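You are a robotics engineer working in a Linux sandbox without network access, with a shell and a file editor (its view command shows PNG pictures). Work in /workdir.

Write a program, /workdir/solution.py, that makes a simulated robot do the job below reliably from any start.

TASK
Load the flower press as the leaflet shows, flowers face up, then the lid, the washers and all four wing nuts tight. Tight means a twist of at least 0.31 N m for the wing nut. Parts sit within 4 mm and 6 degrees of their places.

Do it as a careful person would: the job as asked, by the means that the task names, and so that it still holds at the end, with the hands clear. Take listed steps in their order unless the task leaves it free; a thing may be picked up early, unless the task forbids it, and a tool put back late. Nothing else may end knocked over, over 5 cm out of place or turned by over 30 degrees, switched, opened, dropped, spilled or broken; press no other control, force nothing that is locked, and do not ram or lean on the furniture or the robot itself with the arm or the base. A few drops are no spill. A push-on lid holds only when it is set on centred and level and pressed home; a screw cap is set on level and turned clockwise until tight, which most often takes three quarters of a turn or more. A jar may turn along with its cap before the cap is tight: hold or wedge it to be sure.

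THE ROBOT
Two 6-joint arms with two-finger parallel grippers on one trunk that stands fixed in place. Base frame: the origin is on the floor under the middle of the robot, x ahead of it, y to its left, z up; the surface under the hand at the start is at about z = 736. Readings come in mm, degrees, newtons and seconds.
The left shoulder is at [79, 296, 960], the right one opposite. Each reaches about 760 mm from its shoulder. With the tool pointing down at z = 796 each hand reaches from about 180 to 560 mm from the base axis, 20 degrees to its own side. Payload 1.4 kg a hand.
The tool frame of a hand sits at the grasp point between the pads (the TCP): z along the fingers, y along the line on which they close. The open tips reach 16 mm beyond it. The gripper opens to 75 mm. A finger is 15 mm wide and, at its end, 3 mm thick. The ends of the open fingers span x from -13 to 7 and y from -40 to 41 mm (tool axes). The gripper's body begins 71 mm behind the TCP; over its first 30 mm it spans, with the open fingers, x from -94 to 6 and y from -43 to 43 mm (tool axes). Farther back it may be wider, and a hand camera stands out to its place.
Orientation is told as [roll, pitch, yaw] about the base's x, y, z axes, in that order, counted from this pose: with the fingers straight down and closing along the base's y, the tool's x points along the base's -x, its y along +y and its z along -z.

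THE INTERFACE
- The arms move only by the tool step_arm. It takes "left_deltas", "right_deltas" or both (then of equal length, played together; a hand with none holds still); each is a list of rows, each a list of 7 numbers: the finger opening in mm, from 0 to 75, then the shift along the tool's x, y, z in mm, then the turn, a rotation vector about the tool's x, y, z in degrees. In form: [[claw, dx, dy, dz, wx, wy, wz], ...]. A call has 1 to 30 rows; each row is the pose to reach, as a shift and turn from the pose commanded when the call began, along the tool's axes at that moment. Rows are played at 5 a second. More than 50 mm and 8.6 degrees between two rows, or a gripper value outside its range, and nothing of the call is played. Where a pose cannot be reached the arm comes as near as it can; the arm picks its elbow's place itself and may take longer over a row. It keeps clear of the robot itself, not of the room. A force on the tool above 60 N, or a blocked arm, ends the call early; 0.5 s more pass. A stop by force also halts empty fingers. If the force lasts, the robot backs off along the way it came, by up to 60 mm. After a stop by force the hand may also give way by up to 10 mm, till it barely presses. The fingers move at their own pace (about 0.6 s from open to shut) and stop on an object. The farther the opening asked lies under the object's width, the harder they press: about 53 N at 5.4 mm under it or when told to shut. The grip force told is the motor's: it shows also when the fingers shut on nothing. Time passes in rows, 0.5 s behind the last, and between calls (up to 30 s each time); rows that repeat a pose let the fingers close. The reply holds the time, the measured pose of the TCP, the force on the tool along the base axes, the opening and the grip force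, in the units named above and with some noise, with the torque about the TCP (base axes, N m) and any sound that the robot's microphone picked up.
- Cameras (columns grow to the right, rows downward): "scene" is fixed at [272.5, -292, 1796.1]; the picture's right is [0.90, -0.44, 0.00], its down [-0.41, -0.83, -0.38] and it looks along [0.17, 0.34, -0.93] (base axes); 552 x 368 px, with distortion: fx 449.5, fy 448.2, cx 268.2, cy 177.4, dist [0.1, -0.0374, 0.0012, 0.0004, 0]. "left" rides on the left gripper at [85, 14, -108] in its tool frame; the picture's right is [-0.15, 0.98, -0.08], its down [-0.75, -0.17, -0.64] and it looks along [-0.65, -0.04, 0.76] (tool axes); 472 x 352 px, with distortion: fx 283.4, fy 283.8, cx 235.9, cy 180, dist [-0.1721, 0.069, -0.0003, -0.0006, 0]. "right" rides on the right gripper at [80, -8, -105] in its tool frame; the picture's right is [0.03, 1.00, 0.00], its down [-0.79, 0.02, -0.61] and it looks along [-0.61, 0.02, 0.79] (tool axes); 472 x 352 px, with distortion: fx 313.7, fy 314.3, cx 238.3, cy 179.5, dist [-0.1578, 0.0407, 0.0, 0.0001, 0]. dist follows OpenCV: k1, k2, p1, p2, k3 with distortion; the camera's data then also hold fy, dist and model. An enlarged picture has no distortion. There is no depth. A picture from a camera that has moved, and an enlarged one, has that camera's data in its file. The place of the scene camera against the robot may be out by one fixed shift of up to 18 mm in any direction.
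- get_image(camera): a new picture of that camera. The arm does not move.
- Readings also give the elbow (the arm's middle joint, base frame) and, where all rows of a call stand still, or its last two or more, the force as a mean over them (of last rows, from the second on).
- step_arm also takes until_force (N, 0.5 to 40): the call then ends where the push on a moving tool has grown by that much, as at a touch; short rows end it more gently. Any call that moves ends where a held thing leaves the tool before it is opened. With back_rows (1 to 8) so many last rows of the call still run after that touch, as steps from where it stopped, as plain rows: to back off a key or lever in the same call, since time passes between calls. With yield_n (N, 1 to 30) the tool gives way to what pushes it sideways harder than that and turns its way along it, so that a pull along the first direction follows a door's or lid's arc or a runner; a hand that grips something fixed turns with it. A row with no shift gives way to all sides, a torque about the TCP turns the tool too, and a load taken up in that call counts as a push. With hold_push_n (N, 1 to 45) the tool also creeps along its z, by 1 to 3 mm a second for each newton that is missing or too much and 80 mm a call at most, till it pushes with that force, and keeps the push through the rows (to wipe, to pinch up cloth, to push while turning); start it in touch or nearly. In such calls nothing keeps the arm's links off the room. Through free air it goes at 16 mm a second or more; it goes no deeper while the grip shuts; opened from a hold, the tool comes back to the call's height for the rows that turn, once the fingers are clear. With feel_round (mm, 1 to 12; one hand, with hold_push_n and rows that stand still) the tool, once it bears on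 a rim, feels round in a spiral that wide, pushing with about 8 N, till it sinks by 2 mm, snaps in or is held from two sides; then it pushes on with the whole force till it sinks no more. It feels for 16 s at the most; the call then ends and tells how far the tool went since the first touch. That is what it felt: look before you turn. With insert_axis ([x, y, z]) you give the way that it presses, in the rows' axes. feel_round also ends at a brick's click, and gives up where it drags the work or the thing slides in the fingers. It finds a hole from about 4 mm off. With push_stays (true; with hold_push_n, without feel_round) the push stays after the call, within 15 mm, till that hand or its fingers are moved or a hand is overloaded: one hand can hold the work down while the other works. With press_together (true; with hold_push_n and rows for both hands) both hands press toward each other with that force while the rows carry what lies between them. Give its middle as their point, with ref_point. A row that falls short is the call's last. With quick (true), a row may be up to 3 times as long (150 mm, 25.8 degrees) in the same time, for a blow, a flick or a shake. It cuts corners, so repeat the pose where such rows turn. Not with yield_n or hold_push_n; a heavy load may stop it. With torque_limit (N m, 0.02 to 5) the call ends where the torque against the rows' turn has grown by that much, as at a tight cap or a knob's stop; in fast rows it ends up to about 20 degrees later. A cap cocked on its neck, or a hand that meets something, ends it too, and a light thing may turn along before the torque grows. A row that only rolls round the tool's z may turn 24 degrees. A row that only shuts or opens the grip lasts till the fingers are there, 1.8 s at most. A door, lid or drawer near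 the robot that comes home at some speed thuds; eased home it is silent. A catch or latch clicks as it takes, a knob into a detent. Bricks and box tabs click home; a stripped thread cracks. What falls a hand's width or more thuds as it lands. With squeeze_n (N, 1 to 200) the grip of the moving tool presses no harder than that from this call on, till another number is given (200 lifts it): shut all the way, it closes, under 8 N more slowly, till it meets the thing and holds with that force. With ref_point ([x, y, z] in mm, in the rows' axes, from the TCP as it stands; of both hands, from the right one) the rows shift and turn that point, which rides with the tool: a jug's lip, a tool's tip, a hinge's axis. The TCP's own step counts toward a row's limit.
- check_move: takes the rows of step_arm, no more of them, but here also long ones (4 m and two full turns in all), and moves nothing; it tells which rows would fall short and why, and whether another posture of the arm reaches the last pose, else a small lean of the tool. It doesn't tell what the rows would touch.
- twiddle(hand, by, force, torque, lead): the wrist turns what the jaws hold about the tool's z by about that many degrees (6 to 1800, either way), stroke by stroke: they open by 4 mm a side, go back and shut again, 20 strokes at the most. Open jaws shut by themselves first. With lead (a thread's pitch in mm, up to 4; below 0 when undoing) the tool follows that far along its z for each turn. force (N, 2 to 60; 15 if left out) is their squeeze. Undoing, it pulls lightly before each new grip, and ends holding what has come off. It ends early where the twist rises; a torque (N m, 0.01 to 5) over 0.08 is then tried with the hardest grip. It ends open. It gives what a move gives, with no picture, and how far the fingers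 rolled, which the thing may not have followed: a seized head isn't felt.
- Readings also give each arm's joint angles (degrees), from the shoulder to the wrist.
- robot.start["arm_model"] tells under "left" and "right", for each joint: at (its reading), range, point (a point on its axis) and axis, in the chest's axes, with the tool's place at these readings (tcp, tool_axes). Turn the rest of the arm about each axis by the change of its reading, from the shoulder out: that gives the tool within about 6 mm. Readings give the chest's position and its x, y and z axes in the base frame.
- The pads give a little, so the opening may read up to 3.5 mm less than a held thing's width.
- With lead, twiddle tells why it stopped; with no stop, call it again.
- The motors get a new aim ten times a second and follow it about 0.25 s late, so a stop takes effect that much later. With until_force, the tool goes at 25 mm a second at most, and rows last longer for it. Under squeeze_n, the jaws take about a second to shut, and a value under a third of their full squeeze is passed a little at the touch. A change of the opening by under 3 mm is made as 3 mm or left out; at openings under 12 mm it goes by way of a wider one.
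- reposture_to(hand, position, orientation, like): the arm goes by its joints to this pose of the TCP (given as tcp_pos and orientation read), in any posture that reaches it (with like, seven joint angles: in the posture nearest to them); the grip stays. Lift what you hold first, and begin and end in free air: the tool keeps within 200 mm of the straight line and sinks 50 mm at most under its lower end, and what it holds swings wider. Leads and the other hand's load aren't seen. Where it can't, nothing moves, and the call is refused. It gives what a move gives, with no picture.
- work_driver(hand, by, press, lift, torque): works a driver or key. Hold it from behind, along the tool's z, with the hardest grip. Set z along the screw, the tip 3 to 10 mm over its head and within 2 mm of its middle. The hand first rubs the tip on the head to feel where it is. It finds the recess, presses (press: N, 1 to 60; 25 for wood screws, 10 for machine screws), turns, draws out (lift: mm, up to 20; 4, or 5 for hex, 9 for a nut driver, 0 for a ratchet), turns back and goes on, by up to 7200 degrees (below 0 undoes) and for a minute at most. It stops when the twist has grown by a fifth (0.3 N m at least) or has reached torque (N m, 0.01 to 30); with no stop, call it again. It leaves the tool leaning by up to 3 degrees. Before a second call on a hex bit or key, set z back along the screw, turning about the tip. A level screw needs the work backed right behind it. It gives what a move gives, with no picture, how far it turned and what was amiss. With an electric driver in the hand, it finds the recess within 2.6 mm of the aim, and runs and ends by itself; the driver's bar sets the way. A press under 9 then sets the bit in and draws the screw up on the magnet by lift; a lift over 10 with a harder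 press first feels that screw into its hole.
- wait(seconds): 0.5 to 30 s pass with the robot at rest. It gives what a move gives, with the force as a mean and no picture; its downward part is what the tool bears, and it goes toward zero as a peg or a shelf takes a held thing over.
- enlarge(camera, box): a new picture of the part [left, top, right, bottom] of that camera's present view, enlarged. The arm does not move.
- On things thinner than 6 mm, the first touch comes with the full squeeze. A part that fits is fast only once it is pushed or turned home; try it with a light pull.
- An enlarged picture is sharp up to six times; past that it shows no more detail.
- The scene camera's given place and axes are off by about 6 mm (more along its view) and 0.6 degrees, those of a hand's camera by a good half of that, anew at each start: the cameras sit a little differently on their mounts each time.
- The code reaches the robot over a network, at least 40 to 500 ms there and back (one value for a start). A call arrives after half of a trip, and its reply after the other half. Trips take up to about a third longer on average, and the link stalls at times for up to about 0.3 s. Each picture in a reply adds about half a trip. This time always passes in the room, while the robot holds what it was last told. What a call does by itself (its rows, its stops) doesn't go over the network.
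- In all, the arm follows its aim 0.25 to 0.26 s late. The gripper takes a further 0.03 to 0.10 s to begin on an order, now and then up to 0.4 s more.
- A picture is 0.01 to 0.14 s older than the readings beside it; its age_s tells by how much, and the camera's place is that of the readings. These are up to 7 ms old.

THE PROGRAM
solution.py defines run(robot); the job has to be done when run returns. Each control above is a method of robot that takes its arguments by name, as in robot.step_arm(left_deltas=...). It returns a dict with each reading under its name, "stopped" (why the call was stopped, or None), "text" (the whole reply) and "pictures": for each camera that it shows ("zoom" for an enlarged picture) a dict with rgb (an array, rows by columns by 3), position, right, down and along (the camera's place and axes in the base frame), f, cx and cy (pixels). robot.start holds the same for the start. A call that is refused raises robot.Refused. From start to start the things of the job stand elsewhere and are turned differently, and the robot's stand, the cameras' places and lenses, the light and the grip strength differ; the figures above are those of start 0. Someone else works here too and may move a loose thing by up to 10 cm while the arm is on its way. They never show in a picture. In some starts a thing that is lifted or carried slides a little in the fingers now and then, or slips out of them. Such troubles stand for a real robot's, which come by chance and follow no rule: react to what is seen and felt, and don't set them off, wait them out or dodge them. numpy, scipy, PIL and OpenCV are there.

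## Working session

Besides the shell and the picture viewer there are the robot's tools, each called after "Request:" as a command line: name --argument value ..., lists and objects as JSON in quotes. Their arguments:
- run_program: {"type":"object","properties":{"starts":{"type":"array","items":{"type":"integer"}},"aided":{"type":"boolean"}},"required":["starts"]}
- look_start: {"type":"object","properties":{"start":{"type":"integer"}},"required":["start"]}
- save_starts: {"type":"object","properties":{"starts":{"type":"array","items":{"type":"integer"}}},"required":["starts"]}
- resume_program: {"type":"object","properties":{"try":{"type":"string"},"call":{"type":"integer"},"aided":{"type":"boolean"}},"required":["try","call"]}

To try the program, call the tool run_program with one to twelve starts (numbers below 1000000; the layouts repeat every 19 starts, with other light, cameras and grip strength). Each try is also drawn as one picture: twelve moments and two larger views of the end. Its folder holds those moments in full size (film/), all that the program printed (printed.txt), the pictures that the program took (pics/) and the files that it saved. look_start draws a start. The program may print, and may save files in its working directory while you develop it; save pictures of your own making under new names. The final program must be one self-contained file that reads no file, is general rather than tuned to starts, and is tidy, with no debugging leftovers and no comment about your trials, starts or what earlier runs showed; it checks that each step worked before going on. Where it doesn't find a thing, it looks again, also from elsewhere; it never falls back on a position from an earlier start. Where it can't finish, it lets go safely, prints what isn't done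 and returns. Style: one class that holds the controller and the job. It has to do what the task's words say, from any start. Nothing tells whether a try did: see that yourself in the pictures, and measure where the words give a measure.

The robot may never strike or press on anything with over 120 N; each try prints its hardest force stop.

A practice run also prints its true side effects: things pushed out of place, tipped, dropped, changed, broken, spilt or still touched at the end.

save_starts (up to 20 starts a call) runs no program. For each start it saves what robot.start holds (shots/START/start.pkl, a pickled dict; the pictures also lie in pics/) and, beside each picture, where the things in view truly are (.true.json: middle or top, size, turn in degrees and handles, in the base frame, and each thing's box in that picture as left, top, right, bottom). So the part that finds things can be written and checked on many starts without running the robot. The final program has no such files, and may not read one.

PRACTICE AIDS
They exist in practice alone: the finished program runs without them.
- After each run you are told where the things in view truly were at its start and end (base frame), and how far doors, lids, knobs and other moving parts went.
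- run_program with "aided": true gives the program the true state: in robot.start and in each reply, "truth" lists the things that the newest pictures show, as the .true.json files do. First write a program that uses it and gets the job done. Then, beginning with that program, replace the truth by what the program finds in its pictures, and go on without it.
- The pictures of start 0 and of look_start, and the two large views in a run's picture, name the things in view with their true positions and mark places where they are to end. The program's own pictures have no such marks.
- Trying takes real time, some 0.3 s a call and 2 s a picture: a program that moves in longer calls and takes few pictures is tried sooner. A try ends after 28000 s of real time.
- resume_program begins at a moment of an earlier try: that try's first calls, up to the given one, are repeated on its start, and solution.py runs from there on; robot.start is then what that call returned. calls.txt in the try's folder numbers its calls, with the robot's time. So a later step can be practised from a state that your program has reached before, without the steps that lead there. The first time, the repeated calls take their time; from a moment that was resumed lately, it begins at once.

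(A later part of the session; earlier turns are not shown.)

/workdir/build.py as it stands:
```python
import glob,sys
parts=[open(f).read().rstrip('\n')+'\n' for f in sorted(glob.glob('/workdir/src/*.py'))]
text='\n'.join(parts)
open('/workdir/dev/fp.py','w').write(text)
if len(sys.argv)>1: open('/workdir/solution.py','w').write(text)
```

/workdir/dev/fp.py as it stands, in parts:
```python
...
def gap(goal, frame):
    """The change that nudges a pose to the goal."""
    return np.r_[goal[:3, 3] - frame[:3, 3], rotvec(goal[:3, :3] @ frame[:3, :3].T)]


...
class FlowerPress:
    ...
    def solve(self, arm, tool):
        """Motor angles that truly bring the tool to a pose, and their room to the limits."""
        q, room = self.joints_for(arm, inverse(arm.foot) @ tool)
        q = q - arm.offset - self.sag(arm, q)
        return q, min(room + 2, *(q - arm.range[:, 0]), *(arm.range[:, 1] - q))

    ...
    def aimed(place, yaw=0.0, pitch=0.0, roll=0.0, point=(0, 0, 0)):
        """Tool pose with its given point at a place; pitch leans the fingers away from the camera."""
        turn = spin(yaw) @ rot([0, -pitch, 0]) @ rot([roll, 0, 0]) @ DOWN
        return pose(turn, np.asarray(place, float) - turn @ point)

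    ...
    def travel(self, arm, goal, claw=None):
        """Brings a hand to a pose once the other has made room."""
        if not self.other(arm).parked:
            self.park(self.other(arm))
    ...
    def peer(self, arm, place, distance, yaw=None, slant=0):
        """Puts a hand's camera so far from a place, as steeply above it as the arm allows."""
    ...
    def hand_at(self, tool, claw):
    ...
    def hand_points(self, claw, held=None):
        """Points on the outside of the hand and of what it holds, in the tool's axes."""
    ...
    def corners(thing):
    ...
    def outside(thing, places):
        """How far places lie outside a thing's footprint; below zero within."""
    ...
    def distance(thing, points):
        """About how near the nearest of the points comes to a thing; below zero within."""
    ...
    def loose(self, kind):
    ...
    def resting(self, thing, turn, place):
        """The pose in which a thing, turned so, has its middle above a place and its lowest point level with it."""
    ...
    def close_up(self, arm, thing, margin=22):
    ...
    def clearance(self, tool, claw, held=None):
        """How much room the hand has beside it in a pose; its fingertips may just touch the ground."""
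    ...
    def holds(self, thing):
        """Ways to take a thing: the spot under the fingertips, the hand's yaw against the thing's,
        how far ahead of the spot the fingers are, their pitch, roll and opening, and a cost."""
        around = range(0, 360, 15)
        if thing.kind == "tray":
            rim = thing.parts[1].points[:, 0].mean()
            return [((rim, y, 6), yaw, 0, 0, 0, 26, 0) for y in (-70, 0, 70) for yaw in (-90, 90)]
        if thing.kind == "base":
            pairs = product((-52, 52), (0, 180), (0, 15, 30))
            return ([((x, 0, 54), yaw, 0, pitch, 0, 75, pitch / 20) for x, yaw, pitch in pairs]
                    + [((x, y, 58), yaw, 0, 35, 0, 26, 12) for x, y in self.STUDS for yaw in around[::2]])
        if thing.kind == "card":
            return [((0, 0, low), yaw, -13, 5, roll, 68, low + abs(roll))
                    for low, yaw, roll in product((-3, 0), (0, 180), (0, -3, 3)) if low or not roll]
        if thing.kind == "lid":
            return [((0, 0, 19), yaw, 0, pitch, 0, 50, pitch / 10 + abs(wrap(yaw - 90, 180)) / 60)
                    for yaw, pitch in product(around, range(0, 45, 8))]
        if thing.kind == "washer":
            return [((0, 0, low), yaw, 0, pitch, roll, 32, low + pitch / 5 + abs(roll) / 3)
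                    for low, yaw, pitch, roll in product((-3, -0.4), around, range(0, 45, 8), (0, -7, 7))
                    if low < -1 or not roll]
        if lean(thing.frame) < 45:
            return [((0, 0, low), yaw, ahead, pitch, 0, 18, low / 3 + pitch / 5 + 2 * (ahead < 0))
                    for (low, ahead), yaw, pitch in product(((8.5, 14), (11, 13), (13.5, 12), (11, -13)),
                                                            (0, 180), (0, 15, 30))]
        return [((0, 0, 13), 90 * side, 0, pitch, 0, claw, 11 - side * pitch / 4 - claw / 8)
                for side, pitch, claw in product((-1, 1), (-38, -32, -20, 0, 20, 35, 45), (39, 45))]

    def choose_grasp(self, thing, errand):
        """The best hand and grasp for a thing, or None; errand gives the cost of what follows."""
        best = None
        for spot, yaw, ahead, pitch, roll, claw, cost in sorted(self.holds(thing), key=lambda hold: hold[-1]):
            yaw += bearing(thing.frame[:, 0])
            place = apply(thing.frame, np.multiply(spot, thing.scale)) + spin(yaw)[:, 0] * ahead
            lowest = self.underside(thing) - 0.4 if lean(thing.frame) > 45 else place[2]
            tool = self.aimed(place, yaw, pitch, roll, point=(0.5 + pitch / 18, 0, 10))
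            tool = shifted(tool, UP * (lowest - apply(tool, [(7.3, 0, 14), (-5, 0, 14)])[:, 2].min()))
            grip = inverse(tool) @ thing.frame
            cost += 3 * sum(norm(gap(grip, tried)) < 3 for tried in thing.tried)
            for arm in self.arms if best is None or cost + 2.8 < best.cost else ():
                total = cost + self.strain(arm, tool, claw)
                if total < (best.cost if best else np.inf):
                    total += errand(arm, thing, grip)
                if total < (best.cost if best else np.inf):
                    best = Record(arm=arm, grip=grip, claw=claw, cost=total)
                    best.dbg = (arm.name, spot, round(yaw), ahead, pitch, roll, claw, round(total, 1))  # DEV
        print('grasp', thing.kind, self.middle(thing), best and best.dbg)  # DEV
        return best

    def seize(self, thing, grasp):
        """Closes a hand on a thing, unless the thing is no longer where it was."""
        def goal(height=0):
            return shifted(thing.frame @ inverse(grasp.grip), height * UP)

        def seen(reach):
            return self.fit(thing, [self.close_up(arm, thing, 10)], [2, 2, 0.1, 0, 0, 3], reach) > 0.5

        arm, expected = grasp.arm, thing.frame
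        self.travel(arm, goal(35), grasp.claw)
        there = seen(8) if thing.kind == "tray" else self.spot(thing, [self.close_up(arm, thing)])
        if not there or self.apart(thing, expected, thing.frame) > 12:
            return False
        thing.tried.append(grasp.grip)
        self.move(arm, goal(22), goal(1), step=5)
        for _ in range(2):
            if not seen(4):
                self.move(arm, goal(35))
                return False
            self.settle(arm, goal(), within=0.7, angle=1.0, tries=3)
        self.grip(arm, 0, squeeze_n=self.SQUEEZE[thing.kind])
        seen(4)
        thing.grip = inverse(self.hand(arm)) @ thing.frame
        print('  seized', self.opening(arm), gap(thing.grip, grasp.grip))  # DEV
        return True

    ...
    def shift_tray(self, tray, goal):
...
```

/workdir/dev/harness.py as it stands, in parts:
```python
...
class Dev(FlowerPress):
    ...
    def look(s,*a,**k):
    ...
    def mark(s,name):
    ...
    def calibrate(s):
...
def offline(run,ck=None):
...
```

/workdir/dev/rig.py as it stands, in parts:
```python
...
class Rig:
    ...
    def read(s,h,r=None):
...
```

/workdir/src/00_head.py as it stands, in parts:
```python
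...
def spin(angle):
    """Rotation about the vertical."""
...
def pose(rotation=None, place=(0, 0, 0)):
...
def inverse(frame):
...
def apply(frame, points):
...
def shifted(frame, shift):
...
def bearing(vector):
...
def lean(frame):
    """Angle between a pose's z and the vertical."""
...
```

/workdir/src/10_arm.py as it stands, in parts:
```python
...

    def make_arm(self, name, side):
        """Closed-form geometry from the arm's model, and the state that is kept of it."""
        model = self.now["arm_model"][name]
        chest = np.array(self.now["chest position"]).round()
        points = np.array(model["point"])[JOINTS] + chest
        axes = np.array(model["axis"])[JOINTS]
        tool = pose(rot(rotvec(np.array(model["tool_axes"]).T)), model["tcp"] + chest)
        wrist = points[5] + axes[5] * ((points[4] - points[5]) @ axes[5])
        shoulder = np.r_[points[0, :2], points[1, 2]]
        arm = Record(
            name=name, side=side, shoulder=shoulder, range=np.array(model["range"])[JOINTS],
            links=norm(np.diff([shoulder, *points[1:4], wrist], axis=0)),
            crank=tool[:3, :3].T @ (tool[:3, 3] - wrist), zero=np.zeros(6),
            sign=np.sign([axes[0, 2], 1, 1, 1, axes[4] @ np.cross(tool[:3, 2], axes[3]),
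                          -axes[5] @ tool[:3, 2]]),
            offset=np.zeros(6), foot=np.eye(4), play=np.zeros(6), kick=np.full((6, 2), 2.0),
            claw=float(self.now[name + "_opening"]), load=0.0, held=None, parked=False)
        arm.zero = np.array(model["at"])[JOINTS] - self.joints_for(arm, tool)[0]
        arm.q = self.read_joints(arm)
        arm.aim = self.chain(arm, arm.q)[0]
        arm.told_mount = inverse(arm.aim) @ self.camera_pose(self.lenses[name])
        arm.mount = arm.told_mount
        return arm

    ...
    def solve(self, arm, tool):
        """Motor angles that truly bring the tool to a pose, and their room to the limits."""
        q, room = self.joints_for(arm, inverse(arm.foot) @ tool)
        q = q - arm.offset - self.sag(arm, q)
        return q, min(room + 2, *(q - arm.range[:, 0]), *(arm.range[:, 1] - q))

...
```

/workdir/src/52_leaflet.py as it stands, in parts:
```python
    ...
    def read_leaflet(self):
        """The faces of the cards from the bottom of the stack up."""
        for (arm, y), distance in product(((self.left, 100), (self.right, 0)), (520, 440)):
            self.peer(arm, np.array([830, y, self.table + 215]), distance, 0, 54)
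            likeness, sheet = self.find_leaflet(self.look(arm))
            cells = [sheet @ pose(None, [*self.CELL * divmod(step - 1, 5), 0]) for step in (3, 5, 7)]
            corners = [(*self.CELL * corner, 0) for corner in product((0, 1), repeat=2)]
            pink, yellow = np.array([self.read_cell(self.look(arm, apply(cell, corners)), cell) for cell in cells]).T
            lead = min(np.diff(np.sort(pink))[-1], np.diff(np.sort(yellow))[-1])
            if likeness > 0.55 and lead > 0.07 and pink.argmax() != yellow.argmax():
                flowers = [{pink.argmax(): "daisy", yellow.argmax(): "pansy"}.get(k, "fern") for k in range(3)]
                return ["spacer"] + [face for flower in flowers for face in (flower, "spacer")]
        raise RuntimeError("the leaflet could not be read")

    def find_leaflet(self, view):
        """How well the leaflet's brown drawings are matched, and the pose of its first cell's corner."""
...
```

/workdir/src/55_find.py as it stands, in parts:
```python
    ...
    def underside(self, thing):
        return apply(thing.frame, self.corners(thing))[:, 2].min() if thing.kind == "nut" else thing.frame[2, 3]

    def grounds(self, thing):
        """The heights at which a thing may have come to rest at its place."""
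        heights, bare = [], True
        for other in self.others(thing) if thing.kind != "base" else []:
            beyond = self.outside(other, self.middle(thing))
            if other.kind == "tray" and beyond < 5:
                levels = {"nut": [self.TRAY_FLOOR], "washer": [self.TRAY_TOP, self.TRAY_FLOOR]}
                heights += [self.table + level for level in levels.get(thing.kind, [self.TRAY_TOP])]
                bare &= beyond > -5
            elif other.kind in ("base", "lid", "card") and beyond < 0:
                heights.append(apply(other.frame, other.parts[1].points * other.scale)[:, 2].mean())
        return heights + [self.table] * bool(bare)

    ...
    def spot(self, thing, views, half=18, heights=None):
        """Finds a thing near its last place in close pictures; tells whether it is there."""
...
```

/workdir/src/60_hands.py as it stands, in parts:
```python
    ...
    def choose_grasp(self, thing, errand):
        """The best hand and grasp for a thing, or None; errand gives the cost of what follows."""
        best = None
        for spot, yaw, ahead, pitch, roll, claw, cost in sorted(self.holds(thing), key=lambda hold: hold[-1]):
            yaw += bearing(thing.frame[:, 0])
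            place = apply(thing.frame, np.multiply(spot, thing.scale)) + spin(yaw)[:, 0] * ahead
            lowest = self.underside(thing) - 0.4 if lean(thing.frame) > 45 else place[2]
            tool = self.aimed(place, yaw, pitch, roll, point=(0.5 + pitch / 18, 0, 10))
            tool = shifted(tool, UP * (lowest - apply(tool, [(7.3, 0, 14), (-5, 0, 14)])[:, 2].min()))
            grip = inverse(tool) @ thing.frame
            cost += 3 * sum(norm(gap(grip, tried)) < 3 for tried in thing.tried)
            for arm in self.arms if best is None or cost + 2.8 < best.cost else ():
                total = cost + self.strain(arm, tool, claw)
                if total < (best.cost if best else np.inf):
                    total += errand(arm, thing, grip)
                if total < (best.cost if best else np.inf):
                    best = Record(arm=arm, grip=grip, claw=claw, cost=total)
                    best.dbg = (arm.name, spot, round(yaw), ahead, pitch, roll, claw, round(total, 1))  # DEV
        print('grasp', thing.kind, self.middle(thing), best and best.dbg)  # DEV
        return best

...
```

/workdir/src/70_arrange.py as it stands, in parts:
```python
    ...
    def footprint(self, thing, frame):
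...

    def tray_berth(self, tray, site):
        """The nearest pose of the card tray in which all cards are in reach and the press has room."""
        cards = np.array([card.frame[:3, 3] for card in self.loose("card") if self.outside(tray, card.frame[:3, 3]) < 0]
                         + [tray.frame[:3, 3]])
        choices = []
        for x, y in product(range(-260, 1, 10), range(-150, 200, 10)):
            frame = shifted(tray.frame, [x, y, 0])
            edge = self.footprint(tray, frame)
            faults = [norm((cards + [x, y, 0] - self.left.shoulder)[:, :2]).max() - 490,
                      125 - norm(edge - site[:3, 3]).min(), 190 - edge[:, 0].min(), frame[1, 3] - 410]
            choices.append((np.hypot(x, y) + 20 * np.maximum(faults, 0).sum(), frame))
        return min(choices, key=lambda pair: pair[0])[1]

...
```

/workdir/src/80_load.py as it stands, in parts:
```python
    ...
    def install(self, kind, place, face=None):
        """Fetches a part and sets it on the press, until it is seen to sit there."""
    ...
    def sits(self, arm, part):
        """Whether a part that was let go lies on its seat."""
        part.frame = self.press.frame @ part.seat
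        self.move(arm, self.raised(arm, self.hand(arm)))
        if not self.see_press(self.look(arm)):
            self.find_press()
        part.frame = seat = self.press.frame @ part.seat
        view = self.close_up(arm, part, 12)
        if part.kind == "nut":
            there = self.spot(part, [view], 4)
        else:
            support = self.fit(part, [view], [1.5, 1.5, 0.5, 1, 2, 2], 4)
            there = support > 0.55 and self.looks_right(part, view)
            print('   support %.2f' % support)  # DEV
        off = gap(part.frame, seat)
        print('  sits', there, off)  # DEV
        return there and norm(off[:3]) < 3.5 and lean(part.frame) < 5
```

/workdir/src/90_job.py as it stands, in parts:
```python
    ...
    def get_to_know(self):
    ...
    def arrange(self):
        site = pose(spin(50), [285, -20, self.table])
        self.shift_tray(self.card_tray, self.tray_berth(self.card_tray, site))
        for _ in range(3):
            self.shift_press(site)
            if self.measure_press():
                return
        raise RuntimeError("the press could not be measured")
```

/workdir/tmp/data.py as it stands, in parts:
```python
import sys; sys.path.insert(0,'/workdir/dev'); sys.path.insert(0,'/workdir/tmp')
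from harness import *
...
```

View /workdir/runs/015_start0/film.png

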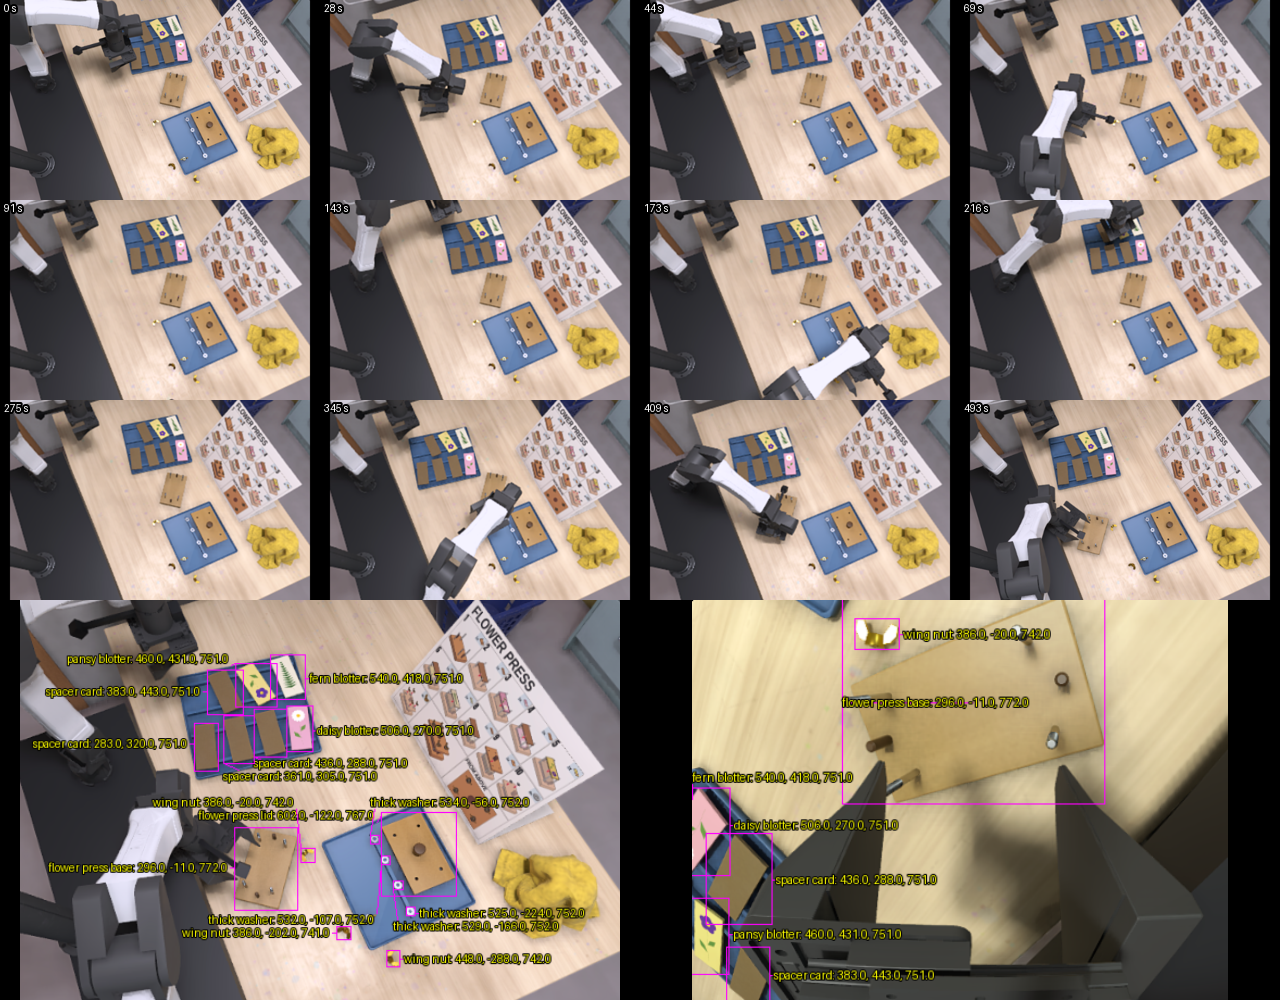

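```bash
cd /workdir && python3 tmp/sheet.py 4 0.6 $(ls runs/015_start6/pics/*zoom.png | tail -16); cat > solution.py <<'E'
import sys; sys.path.insert(0,'/workdir/dev')
from harness import *
def run(robot):
    sys.stdout=open('log.txt','w',buffering=1)
    s=Dev(robot); s.calibrate(); L,R=s.arms
    for yaw,pitch in ((0,0),(60,0),(120,0),(150,0),(-60,0),(0,45),(60,45),(120,45),(60,-38),(120,-38),(-40,45)):
        s.travel(R,s.aimed([330,-60,s.table+130],yaw,pitch)); out=[]
        for y in (60,0,-60,-120,-200,-300,-380):
            xs=list(range(340,130,-15))
            rows=[[75,*gap(inverse(R.aim)@s.aimed([x,y,s.table+20],yaw,pitch),np.eye(4)).tolist()] for x in xs]
            t=robot.check_move(right_deltas=rows)['text']
            mine=[x for x in xs if s.solve(R,s.aimed([x,y,s.table+20],yaw,pitch))[1]>0]
            print(yaw,pitch,y,mine[:1],mine[-1:],t[:400].replace('\n',' '))
E
```

```text
(no output)
```

View /workdir/tmp/s.png

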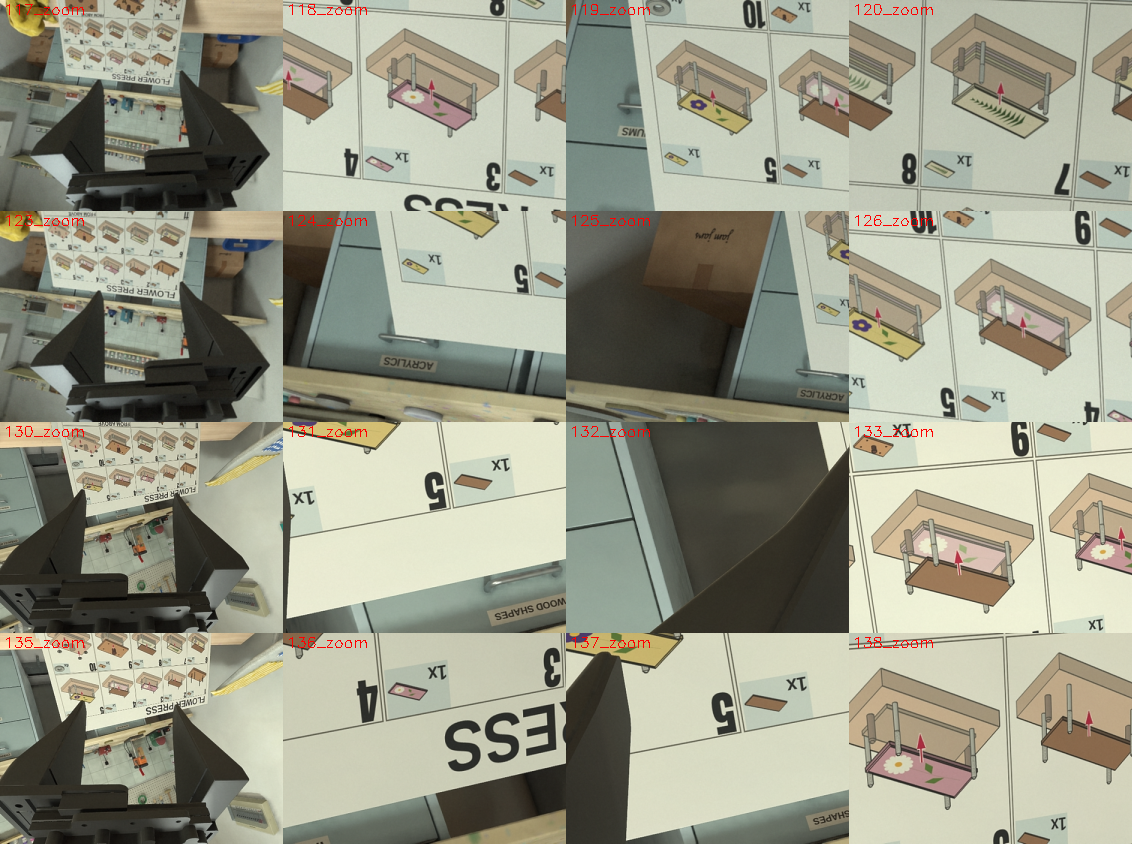

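Request:
run_program --starts '[0]' --aided true

```text
start 0: the program ran to its end; ended at 49 s after 92 calls; force stops 0; side effects: none; picture: runs/016_start0/film.png
truly, at the start (base frame, mm): flower press base middle [547.0, 99.0, 772.0], turned 51.0 degrees; spacer card middle [609.0, 291.0, 751.0], turned -102.0 degrees; daisy blotter middle [679.0, 271.0, 751.0], turned 69.0 degrees; spacer card middle [457.0, 327.0, 751.0], turned 71.0 degrees; pansy blotter middle [636.0, 433.0, 751.0], turned -86.0 degrees; spacer card middle [560.0, 447.0, 751.0], turned 87.0 degrees; fern blotter middle [717.0, 417.0, 751.0], turned 83.0 degrees; spacer card middle [535.0, 310.0, 751.0], turned -102.0 degrees; flower press lid middle [602.0, -122.0, 767.0], turned -94.0 degrees; thick washer middle [534.0, -56.0, 752.0], turned -92.0 degrees; thick washer middle [532.0, -107.0, 752.0], turned 79.0 degrees; thick washer middle [529.0, -166.0, 752.0], turned -96.0 degrees; thick washer middle [525.0, -224.0, 752.0], turned -68.0 degrees; wing nut middle [404.0, -6.0, 742.0], turned 14.0 degrees; wing nut middle [448.0, -288.0, 742.0], turned 86.0 degrees; wing nut middle [386.0, -202.0, 741.0], turned -60.0 degrees
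truly, at the end (base frame, mm): flower press base middle [547.0, 99.0, 772.0], turned 51.0 degrees; spacer card middle [609.0, 291.0, 751.0], turned -102.0 degrees; daisy blotter middle [679.0, 271.0, 751.0], turned 69.0 degrees; spacer card middle [457.0, 327.0, 751.0], turned 71.0 degrees; pansy blotter middle [636.0, 433.0, 751.0], turned -86.0 degrees; spacer card middle [560.0, 447.0, 751.0], turned 87.0 degrees; fern blotter middle [717.0, 417.0, 751.0], turned 83.0 degrees; spacer card middle [535.0, 310.0, 751.0], turned -102.0 degrees; flower press lid middle [602.0, -122.0, 767.0], turned -94.0 degrees; thick washer middle [534.0, -56.0, 752.0], turned -92.0 degrees; thick washer middle [532.0, -107.0, 752.0], turned 79.0 degrees; thick washer middle [529.0, -166.0, 752.0], turned -96.0 degrees; thick washer middle [525.0, -224.0, 752.0], turned -68.0 degrees; wing nut middle [404.0, -6.0, 742.0], turned 14.0 degrees; wing nut middle [448.0, -288.0, 742.0], turned 86.0 degrees; wing nut middle [386.0, -202.0, 741.0], turned -60.0 degrees
```

```bash
cd /workdir && head -c 1500 runs/016_start0/log.txt; echo; python3 - <<'E'
import re
last=None
for l in open('/workdir/runs/016_start0/log.txt'):
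    p=l.split()
    if l.startswith(' '): print(l[:200]); continue
    if p[:2]!=last: print('\n',p[:2],end=''); last=p[:2]
    m=re.search(r"rows? (\d+)[^:]*: ([^;]*)",l)
    print(' | y%s %s%s'%(p[2],p[3],p[4]),(340-15*(int(m.group(1))-1),m.group(2)[-12:]) if m else '',end='')
E
```

```text
0 0 60 [340] [145] right hand would fall short: row 13, 14 (row 13: the arm would meet the robot's body; short by 11.0 mm and 0.0 degrees; no clear posture reaches the last pose from here)
0 0 0 [340] [145] right hand would fall short: row 13, 14 (row 13: the arm would meet the robot's body; short by 11.0 mm and 0.0 degrees; no clear posture reaches the last pose from here)
0 0 -60 [340] [145] right hand would fall short: row 13, 14 (row 13: the arm would meet the robot's body; short by 11.0 mm and 0.0 degrees; no clear posture reaches the last pose from here)
0 0 -120 [340] [145] right hand would fall short: row 13, 14 (row 13: the arm would meet the robot's body; short by 11.0 mm and 0.0 degrees; no clear posture reaches the last pose from here)
0 0 -200 [340] [145] right hand would fall short: row 11, 12, 13, 14 (row 11: the arm would meet the robot's body; short by 5.0 mm and 0.0 degrees; no clear posture reaches the last pose from here)
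0 0 -300 [340] [145] right hand would fall short: row 11, 12, 13, 14 (row 11: the arm would meet the robot's body; short by 15.0 mm and 0.0 degrees; no clear posture reaches the last pose from here)
0 0 -380 [340] [145] right hand would fall short: row 12, 13, 14 (row 12: the arm would meet the robot's body; short by 17.0 mm and 0.0 degrees; no clear posture reaches the last pose from here)
60 0 60 [340] [145] right hand would fall short: row 10, 11, 12, 13, 14 (row 10: the arm would meet the robot's body; short by 17.0 mm and 0.0 degrees

 ['0', '0'] | y60 [340][145] (160, "robot's body") | y0 [340][145] (160, "robot's body") | y-60 [340][145] (160, "robot's body") | y-120 [340][145] (160, "robot's body") | y-200 [340][145] (190, "robot's body") | y-300 [340][145] (190, "robot's body") | y-380 [340][145] (175, "robot's body")
 ['60', '0'] | y60 [340][145] (205, "robot's body") | y0 [340][145] (205, "robot's body") | y-60 [340][145] (205, "robot's body") | y-120 [340][145] (205, "robot's body") | y-200 [340][145] (205, "robot's body") | y-300 [340][145] (205, "robot's body") | y-380 [340][145] (205, "robot's body")
 ['120', '0'] | y60 [340][145] (250, "robot's body") | y0 [340][145] (250, "robot's body") | y-60 [340][145] (250, "robot's body") | y-120 [340][145] (250, "robot's body") | y-200 [340][145] (250, "robot's body") | y-300 [340][175] (250, "robot's body") | y-380 [][] (340, 'he shoulder)')
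 ['150', '0'] | y60 [340][145] (265, "robot's body") | y0 [340][145] (265, "robot's body") | y-60 [340][145] (265, "robot's body") | y-120 [340][145] (265, "robot's body") | y-200 [265][145] (340, 'he shoulder)') | y-300 [][] (340, 'he shoulder)') | y-380 [][] (340, 'he shoulder)')
 ['-60', '0'] | y60 [340][235] (220, 'he shoulder)') | y0 [340][190] (205, "robot's body") | y-60 [340][160] (205, "robot's body") | y-120 [340][145] (205, "robot's body") | y-200 [340][145] (205, "robot's body") | y-300 [340][145] (205, "robot's body") | y-380 [340][145] (205, "robot's body")
 ['0', '45'] | y60 [340][145] (310, "robot's body") | y0 [340][145] (310, "robot's body") | y-60 [340][145] (310, "robot's body") | y-120 [340][145] (310, "robot's body") | y-200 [340][145] (310, "robot's body") | y-300 [340][310] (310, "robot's body") | y-380 [340][280] (310, "robot's body")
 ['60', '45'] | y60 [340][145] (235, "robot's body") | y0 [340][145] (235, "robot's body") | y-60 [340][145] (235, "robot's body") | y-120 [340][220] (235, "robot's body") | y-200 [340][250] (235, 'he shoulder)') | y-300 [340][175] (235, "robot's body") | y-380 [340][250] (235, "robot's body")
 ['120', '45'] | y60 [340][145] (220, "robot's body") | y0 [340][145] (220, "robot's body") | y-60 [340][145] (220, "robot's body") | y-120 [340][145] (220, "robot's body") | y-200 [][] (340, 'he shoulder)') | y-300 [][] (340, 'he shoulder)') | y-380 [][] (340, 'he shoulder)')
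 ['60', '-38'] | y60 [][] (340, 'he shoulder)') | y0 [145][145] (340, 'he shoulder)') | y-60 [250][145] (340, 'he shoulder)') | y-120 [325][145] (190, "robot's body") | y-200 [340][145] (190, "robot's body") | y-300 [340][145] (190, "robot's body") | y-380 [340][145] (190, "robot's body")
 ['120', '-38'] | y60 [][] (340, 'he shoulder)') | y0 [340][145] (250, "robot's body") | y-60 [340][145] (250, "robot's body") | y-120 [340][145] (250, "robot's body") | y-200 [340][145] (250, "robot's body") | y-300 [340][145] (250, "robot's body") | y-380 [340][235] (250, "robot's body")
 ['-40', '45'] | y60 [340][265] (280, "robot's body") | y0 [340][250] (280, "robot's body") | y-60 [340][220] (280, "robot's body") | y-120 [340][205] (280, "robot's body") | y-200 [340][175] (280, "robot's body") | y-300 [340][250] (280, "robot's body") | y-380 [340][280] (280, "robot's body")
```

```bash
cd /workdir
python3 - <<'E'
def sub(f,a,b):
    t=open(f).read(); assert a in t,(f,a); open(f,'w').write(t.replace(a,b))
sub('src/10_arm.py','''        return q, min(room + 2, *(q''','''        bulges = apply(tool, self.BULGES)
        before_trunk = np.where(bulges[:, 2] < 1000, bulges[:, 0] - self.TRUNK_FRONT, np.inf).min() / 3
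        return q, min(room + 2, before_trunk, *(q''')
sub('src/10_arm.py','''
    def make_arm(''','''    BULGES = [(-44, 0, -250), (7, 64, -66), (7, -64, -66), (-94, 55, -80), (-94, -55, -80), (0, 0, 0)]
    TRUNK_FRONT = 167.0

    def make_arm(''')
sub('src/52_leaflet.py','''            self.peer(arm, np.array([830, y, self.table + 215]), distance, 0, 54)
            likeness, sheet = self.find_leaflet(self.look(arm))
''','''            self.peer(arm, np.array([830, y, self.table + 135]), distance, 0, 54)
            likeness, sheet = self.find_leaflet(self.look(arm))
            self.peer(arm, np.array([830, y, self.table + 215]), distance, 0, 54)
''')
sub('src/52_leaflet.py',"(520, 440)","(520, 560)")
sub('src/52_leaflet.py',"            if likeness","            print('leaflet', likeness, pink, yellow)  # DEV\n            if likeness")
sub('src/55_find.py','''        return apply(thing.frame, self.corners(thing))[:, 2].min() if thing.kind == "nut" else thing.frame[2, 3]
''','''        """The height of the ground on which a thing rests."""
        lowest = apply(thing.frame, self.corners(thing))[:, 2].min()
        return min(self.grounds(thing), key=lambda height: abs(height - lowest))
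''')
sub('src/60_hands.py','''            lowest = self.underside(thing) - 0.4 if lean(thing.frame) > 45 else place[2]
''','''            lowest = ground + (spot[2] * thing.scale if lean(thing.frame) < 45 else -0.4)
''')
sub('src/60_hands.py',"        best = None\n","        best, ground = None, self.underside(thing)\n")
sub('src/55_find.py','''if thing.kind != "base" else []:''','''if thing.kind not in ("base", "tray") else []:''')
sub('src/80_load.py',"self.spot(part, [view], 4)","self.spot(part, [view], 4, [seat[2, 3]])")
sub('src/70_arrange.py','''    def tray_berth(''','''    def press_site(self):
        """A pose of the press that both hands reach from all sides, clear of the nut tray."""
        fixed = [thing for thing in self.things if thing.kind in ("tray", "lid") and thing is not self.card_tray]
        choices = []
        for x, y, yaw in product(range(310, 350, 5), range(-60, 130, 10), (45, 55, 62)):
            site = pose(spin(yaw), [x, y, self.table])
            room = min(self.outside(thing, self.footprint(self.press, site)).min() for thing in fixed)
            choices.append((2 * abs(x - 340) + abs(y + 10) + abs(yaw - 55) + 8 * max(22 - room, 0), site))
        return min(choices, key=lambda pair: pair[0])[1]

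    def tray_berth(''')
sub('src/90_job.py',"pose(spin(50), [285, -20, self.table])","self.press_site()\n        print('site', site[:2, 3], bearing(site[:, 0]))  # DEV")
open('dev/ed.py','w').write('''import os; os.chdir('/workdir')
def sub(f,a,b):
    import glob
    f=glob.glob(f'src/{f}*.py')[0] if not f.endswith('.py') else f
    t=open(f).read(); assert a in t,(f,a); open(f,'w').write(t.replace(a,b))
def method(f,name,text):
    "replace method by text"
    import glob,re
    f=glob.glob(f'src/{f}*.py')[0]; t=open(f).read()
    m=re.search(r'(    @\\w+\\n)*    def %s\\('%name,t); e=re.search(r'\\n\\n    (def|@|# --)',t[m.end():])
    open(f,'w').write(t[:m.start()]+(text.strip('\\n')+'\\n\\n' if text else '')+(t[m.end()+e.start()+2:] if e else ''))
''')
E
python3 build.py
cat > solution.py <<'E'
import sys; sys.path.insert(0,'/workdir/dev')
from harness import *
def run(robot):
    sys.stdout=open('log.txt','w',buffering=1)
    s=Dev(robot)
    try:
        s.calibrate(); s.mark('cal')
        s.get_to_know(); print(s.faces,s.scale,len(s.things)); s.mark('know')
        s.arrange(); s.mark('arranged')
        for k,face in enumerate(s.faces[:2]):
            s.install('card',[0,0,s.BOARD+k*s.CARD],face); s.mark('card')
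    except Exception: traceback.print_exc(file=sys.stdout); s.mark('fail')
E
```

```text
(no output)
```

Request:
run_program --starts '[0]' --aided true

```text
start 0: the program ran to its end; ended at 470 s after 304 calls; force stops 0; side effects: none; picture: runs/017_start0/film.png
truly, at the start (base frame, mm): flower press base middle [547.0, 99.0, 772.0], turned 51.0 degrees; spacer card middle [609.0, 291.0, 751.0], turned -102.0 degrees; daisy blotter middle [679.0, 271.0, 751.0], turned 69.0 degrees; spacer card middle [457.0, 327.0, 751.0], turned 71.0 degrees; pansy blotter middle [636.0, 433.0, 751.0], turned -86.0 degrees; spacer card middle [560.0, 447.0, 751.0], turned 87.0 degrees; fern blotter middle [717.0, 417.0, 751.0], turned 83.0 degrees; spacer card middle [535.0, 310.0, 751.0], turned -102.0 degrees; flower press lid middle [602.0, -122.0, 767.0], turned -94.0 degrees; thick washer middle [534.0, -56.0, 752.0], turned -92.0 degrees; thick washer middle [532.0, -107.0, 752.0], turned 79.0 degrees; thick washer middle [529.0, -166.0, 752.0], turned -96.0 degrees; thick washer middle [525.0, -224.0, 752.0], turned -68.0 degrees; wing nut middle [404.0, -6.0, 742.0], turned 14.0 degrees; wing nut middle [448.0, -288.0, 742.0], turned 86.0 degrees; wing nut middle [386.0, -202.0, 741.0], turned -60.0 degrees
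truly, at the end (base frame, mm): flower press base middle [342.0, 0.0, 772.0], turned 62.0 degrees; spacer card middle [437.0, 291.0, 751.0], turned -100.0 degrees; daisy blotter middle [342.0, 0.0, 761.0], turned -118.0 degrees; spacer card middle [342.0, 0.0, 757.0], turned -118.0 degrees; pansy blotter middle [460.0, 434.0, 751.0], turned -84.0 degrees; spacer card middle [383.0, 446.0, 751.0], turned 89.0 degrees; fern blotter middle [541.0, 421.0, 751.0], turned 85.0 degrees; spacer card middle [362.0, 307.0, 751.0], turned -100.0 degrees; flower press lid middle [602.0, -122.0, 767.0], turned -94.0 degrees; thick washer middle [534.0, -56.0, 752.0], turned -92.0 degrees; thick washer middle [532.0, -107.0, 752.0], turned 79.0 degrees; thick washer middle [529.0, -166.0, 752.0], turned -96.0 degrees; thick washer middle [525.0, -224.0, 752.0], turned -68.0 degrees; wing nut middle [398.0, -20.0, 742.0], turned 45.0 degrees; wing nut middle [448.0, -288.0, 742.0], turned 86.0 degrees; wing nut middle [386.0, -202.0, 741.0], turned -60.0 degrees
```

```bash
cd /workdir && sed -n '/CK know/,$p' runs/017_start0/log.txt | cut -c1-170 | head -110
```

```text
CK know 91 t=154 real=125
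site [340. -10.] 62.0
grasp tray [582.75 371.92 742.98] ('left', (np.float64(-147.78546005115618), 70, 6), 78, 0, 0, 0, 26, 2.8)
  seized 3.6 [ 1.2  -1.2   0.69 -0.28 -0.03  0.07]
grasp nut [404.59  -4.35 742.73] None
   spot nut 0.42 0.81 [404.27  -3.27 742.48] 14 97
grasp nut [404.27  -3.27 742.48] None
   spot nut 0.45 0.69 [402.46  -3.08 742.44] 14 98
grasp nut [402.46  -3.08 742.44] None
   spot nut 0.43 0.67 [402.58  -2.98 742.41] 15 98
grasp nut [402.58  -2.98 742.41] None
   spot nut 0.44 0.69 [402.48  -3.33 742.35] 14 98
grasp nut [402.48  -3.33 742.35] None
   spot nut 0.42 0.69 [402.35  -2.67 742.49] 14 98
grasp nut [402.35  -2.67 742.49] None
   spot nut 0.43 0.63 [402.85  -3.11 742.98] 15 95
grasp nut [402.85  -3.11 742.98] None
   spot nut 0.43 0.68 [402.88  -3.11 742.49] 14 98
grasp nut [402.88  -3.11 742.49] None
   spot nut 0.41 0.79 [403.55  -2.81 742.44] 15 98
grasp nut [403.55  -2.81 742.44] None
   spot nut 0.41 0.62 [402.33  -3.3  742.91] 14 95
grasp nut [402.33  -3.3  742.91] None
   spot nut 0.47 0.69 [402.47  -2.84 742.38] 15 98
grasp base [547.77 101.29 773.82] ('left', (-52, 0, 54), 231, 0, 0, 0, 75, np.float64(4.0))
   spot base 0.26 0.89 [547.55 103.72 773.6 ] 51 0
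  seized 62.7 [-0.05  0.12 -1.75  0.01  0.49  0.27]
   spot base 0.38 0.87 [342.27   2.77 773.56] 62 0
measure 0.8465761492397595 0.9956018675454388 0.995310705009019 [341.26   2.25   1.5 ]
CK arranged 199 t=352 real=286
grasp card [282.07 324.54 751.71] ('left', (0, 0, 0), 74, -13, 5, 0, 68, np.float64(7.4))
   spot card 0.78 0.87 [282.46 324.06 751.86] 73 0
  seized 49.3 [-0.72  0.13  0.12 -0.17 -0.07 -0.47]
   held 0.96 1 [-0.24  0.05  0.35  0.2  -0.11 -0.07] 49.0
   held 0.80 9 [-1.51 -0.25  1.97  0.12  4.2   0.43] 49.0
   press 0.83 [ 1.9   1.49  0.7  -3.74  1.9   0.33] 1.5629218097300281
   bring 76.2 False [-0.18  0.22 -0.22 -0.81  0.12 -0.06] 225
   held 0.91 1 [ 1.48  0.03 -0.26 -0.05 -0.54  0.04] 49.0
   press 0.77 [-1.8  -1.9   0.17  0.51 -0.2  -0.17] 1.6141425306731207
   bring 76.2 True [-0.08  0.33 -0.18  0.26 -0.66 -0.06] 230
   held 0.93 1 [-0.05 -0.02  0.06 -0.09 -0.01 -0.01] 49.0
   press 0.83 [ 0.38  0.12 -0.18  0.05  0.07  0.  ] 1.379043787610044
   bring 76.2 True [-0.35 -0.13 -0.37  0.18 -0.45 -0.1 ] 234
   bring 72.7 True [-0.75  0.26  0.17  0.55 -0.11 -0.1 ] 235
   bring 68.2 True [ 0.15 -0.36 -0.14  0.24 -0.5  -0.1 ] 237
   held 0.89 1 [ 0.19 -0.04 -0.13 -0.04  0.19 -0.03] 49.0
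  gate 0.6 [ 0.46  0.34 50.48  0.29  0.25  0.13] [ 0.4  -1.2  -0.4   0.01  0.03  0.04]
   bring 47.8 True [-0.45 -0.19  0.16  0.06 -0.38 -0.13] 240
   held 0.92 1 [-0.28  0.01  0.25 -0.03 -0.29 -0.04] 49.0
   press 0.83 [ 0.46  0.67  0.48  0.27 -0.12  0.19] 1.57519803137518
   bring 47.8 True [-0.15  0.11  0.78  0.2  -0.42 -0.05] 244
   held 0.92 1 [ 0.    0.01  0.05 -0.01  0.05  0.01] 49.0
   press 0.83 [-0.46 -0.38 -0.04 -0.04  0.03 -0.04] 1.4995632483070267
   bring 47.8 True [-0.2   0.06  0.75  0.27 -0.52 -0.09] 248
   bring 44.3 True [ 0.32 -0.52 -0.28  0.36 -0.43 -0.09] 249
   bring 39.8 True [-0.37  0.2  -0.59  0.39 -0.4  -0.09] 250
   held 0.84 1 [ 0.   -0.07  0.15 -0.06  0.05  0.19] 49.0
  gate 1.0 [-0.02 -0.35 22.31  0.09  0.49 -0.09] [-0.1  -0.8  -0.1  -0.01 -0.01 -0.01]
   bring 21.9 True [-0.51 -0.07 -0.92  0.13 -0.28  0.03] 253
   support 0.70
  sits True [-0.09 -0.9  -0.37  0.09  0.08 -0.09]
CK card 259 t=417 real=362
grasp card [506.91 278.89 751.88] ('left', (0, 0, 0), 71, -13, 5, 0, 68, np.float64(6.9))
   spot card 0.67 0.93 [506.42 275.69 753.03] 71 0
  seized 49.6 [-0.09  0.02 -0.82 -0.29 -0.56  0.05]
   held 0.95 1 [-0.1  -0.02  0.42  0.33  0.04 -0.15] 49.3
   held 0.96 1 [-0.51 -0.07  0.55 -0.09  0.02  0.18] 49.3
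   press 0.83 [ 0.37 -0.06  0.62  0.04  0.1   0.2 ] 1.4524451738673179
   bring 76.2 True [-0.03  0.05  0.25  0.18 -0.4   0.  ] 280
   bring 72.7 True [-0.44  0.69 -0.43  0.4  -0.26  0.01] 283
   bring 68.2 True [ 0.11  0.02  0.72 -0.   -0.61 -0.02] 285
   held 0.93 1 [ 0.22 -0.02  0.01 -0.08  0.15 -0.02] 49.3
  gate -0.4 [ 0.15  0.11 45.51  0.47  0.13  0.04] [ 0.7  -0.4   0.1   0.03  0.03 -0.01]
   bring 47.8 True [-0.24 -0.03  0.5   0.09 -0.3  -0.04] 289
   held 0.96 1 [-0.17 -0.    0.05  0.01 -0.05 -0.04] 49.3
   press 0.84 [ 0.02  0.31  0.15  0.04 -0.03  0.13] 1.55243541764969
   bring 47.8 True [-0.19  0.28  0.64  0.13 -0.33  0.09] 292
   bring 44.3 True [-0.41  0.51  0.31  0.47 -0.04  0.1 ] 294
   bring 39.8 True [ 0.11 -0.11  0.04  0.19 -0.28  0.09] 296
   held 0.94 1 [ 0.28 -0.06 -0.21 -0.02  0.09  0.09] 49.3
  gate 0.4 [ 0.34  0.2  18.03  0.13  0.21 -0.18] [-0.6   0.6  -0.1   0.03 -0.01  0.03]
   bring 25.9 True [-0.59  0.24 -0.47  0.23 -0.12  0.07] 298
   support 0.97
  sits True [ 0.38 -0.68  0.21  0.27  0.5   0.16]
CK card 304 t=470 real=418
```

```bash
cd /workdir/tmp && cat > a.py <<'E'
from data import *
s=offline('017_start0',91)
nut=min(s.loose('nut'),key=lambda n:abs(n.frame[1,3]))
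print(nut.tilts,s.underside(nut),s.table,lean(nut.frame))
t=time.time(); g=s.choose_grasp(nut,lambda *a:0); print(time.time()-t)
for tilt in (0,12,22,30,38,96):
    print(tilt,apply(s.resting(nut, rot([tilt,0,0]), 0) @ inverse(g.grip), s.hand_points(44))[:, 2].min())
E
python3 a.py
```

```text
(96,) 736.2322850192584 736.2322850192584 94.28923750609783
grasp nut [404.59  -4.35 742.73] None
0.041068315505981445Traceback (most recent call last):
  File "/workdir/tmp/a.py", line 7, in <module>
    print(tilt,apply(s.resting(nut, rot([tilt,0,0]), 0) @ inverse(g.grip), s.hand_points(44))[:, 2].min())
                                                                  ^^^^^^
AttributeError: 'NoneType' object has no attribute 'grip'
```

```bash
cd /workdir/tmp && cat > a.py <<'E'
from data import *
s=offline('017_start0',91)
nut=min(s.loose('nut'),key=lambda n:abs(n.frame[1,3]))
o=s.strain; n=[0]
def st(arm,tool,claw,held=None):
    n[0]+=1
    if n[0]%7==0:
        hand=s.hand_at(shifted(tool,3*UP),claw); P=apply(hand.frame,s.hand_points(claw))
        print(arm.name,'%.1f %.1f %.1f'%(s.solve(arm,tool)[1],s.clearance(tool,claw),P[:,2].min()-s.table),[(t.kind,round(s.distance(t,P)),round(s.distance(hand,apply(t.frame,s.corners(t))))) for t in s.things if s.outside(t,P).min()<25])
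    return o(arm,tool,claw,held)
s.strain=st
g=s.choose_grasp(nut,lambda *a:0)
E
python3 a.py
```

```text
left -76.5 -2.2 2.6 [('tray', -2, 0), ('nut', 4, 4)]
right 47.9 -2.2 2.6 [('tray', -2, 0), ('nut', 30, 134), ('nut', 4, 4)]
left -26.3 -2.2 2.6 [('tray', -2, 0), ('nut', 4, 4)]
right 35.1 -2.2 2.6 [('tray', -2, -2), ('nut', 7, 7)]
left -22.3 -2.0 2.6 [('tray', -2, -2), ('nut', 7, 7)]
right -11.4 -2.2 2.6 [('tray', -2, -2), ('nut', 7, 7)]
left -22.9 -2.3 2.6 [('tray', -2, -2), ('nut', 6, 7)]
right -20.6 -2.4 2.6 [('tray', -2, 0), ('nut', 4, 4)]
grasp nut [404.59  -4.35 742.73] None
```

```bash
cd /workdir && python3 - <<'E'
import sys; sys.path.insert(0,'dev')
from ed import *
sub('60','''        return [((0, 0, 13), 90 * side, 0, pitch, 0, claw, 11 - side * pitch / 4 - claw / 8)
                for side, pitch, claw in product((-1, 1), (-38, -32, -20, 0, 20, 35, 45), (39, 45))]
''','''        by_wing_tips = [((0, 0, 13), 90 * side, 0, pitch, 0, claw, 11 - side * pitch / 4 - claw / 8)
                        for side, pitch, claw in product((-1, 1), (-38, -32, -20, 0, 20, 35, 45), (39, 45))]
        return by_wing_tips + [((0, 0, 9), yaw + half, 0, pitch, 0, 30 + abs(yaw) / 4, 15 + abs(yaw) / 5 + pitch / 10)
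                               for yaw, half, pitch in product(range(-60, 61, 20), (0, 180), (0, 20, 35))]
''')
sub('60','''        seen(4)
        thing.grip''','''        if thing.kind == "nut":
            self.spot(thing, [self.close_up(arm, thing, 10)], 10)
        else:
            seen(4)
        thing.grip''')
sub('60',"round(total, 1)","float(round(total, 1))")
E
python3 build.py
cat > solution.py <<'E'
import sys; sys.path.insert(0,'/workdir/dev')
from harness import *
def run(robot):
    sys.stdout=open('log.txt','w',buffering=1)
    s=Dev(robot)
    try:
        s.calibrate(); s.mark('cal')
        s.get_to_know(); print(s.faces,s.scale,len(s.things)); s.mark('know')
        s.arrange(); s.mark('arranged')
        for k,face in enumerate(s.faces):
            s.install('card',[0,0,s.BOARD+k*s.CARD],face); s.mark('card')
        s.shift_tray(s.card_tray,s.tray_home); s.mark('trayback')
        s.install('lid',[0,0,46]); s.mark('lid')
        for x,y in s.STUDS: s.install('washer',[x,y,55]); s.mark('washer')
        for x,y in s.STUDS: s.install('nut',[x,y,66]); s.mark('nut')
    except Exception: traceback.print_exc(file=sys.stdout); s.mark('fail')
E
```

```text
(no output)
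```

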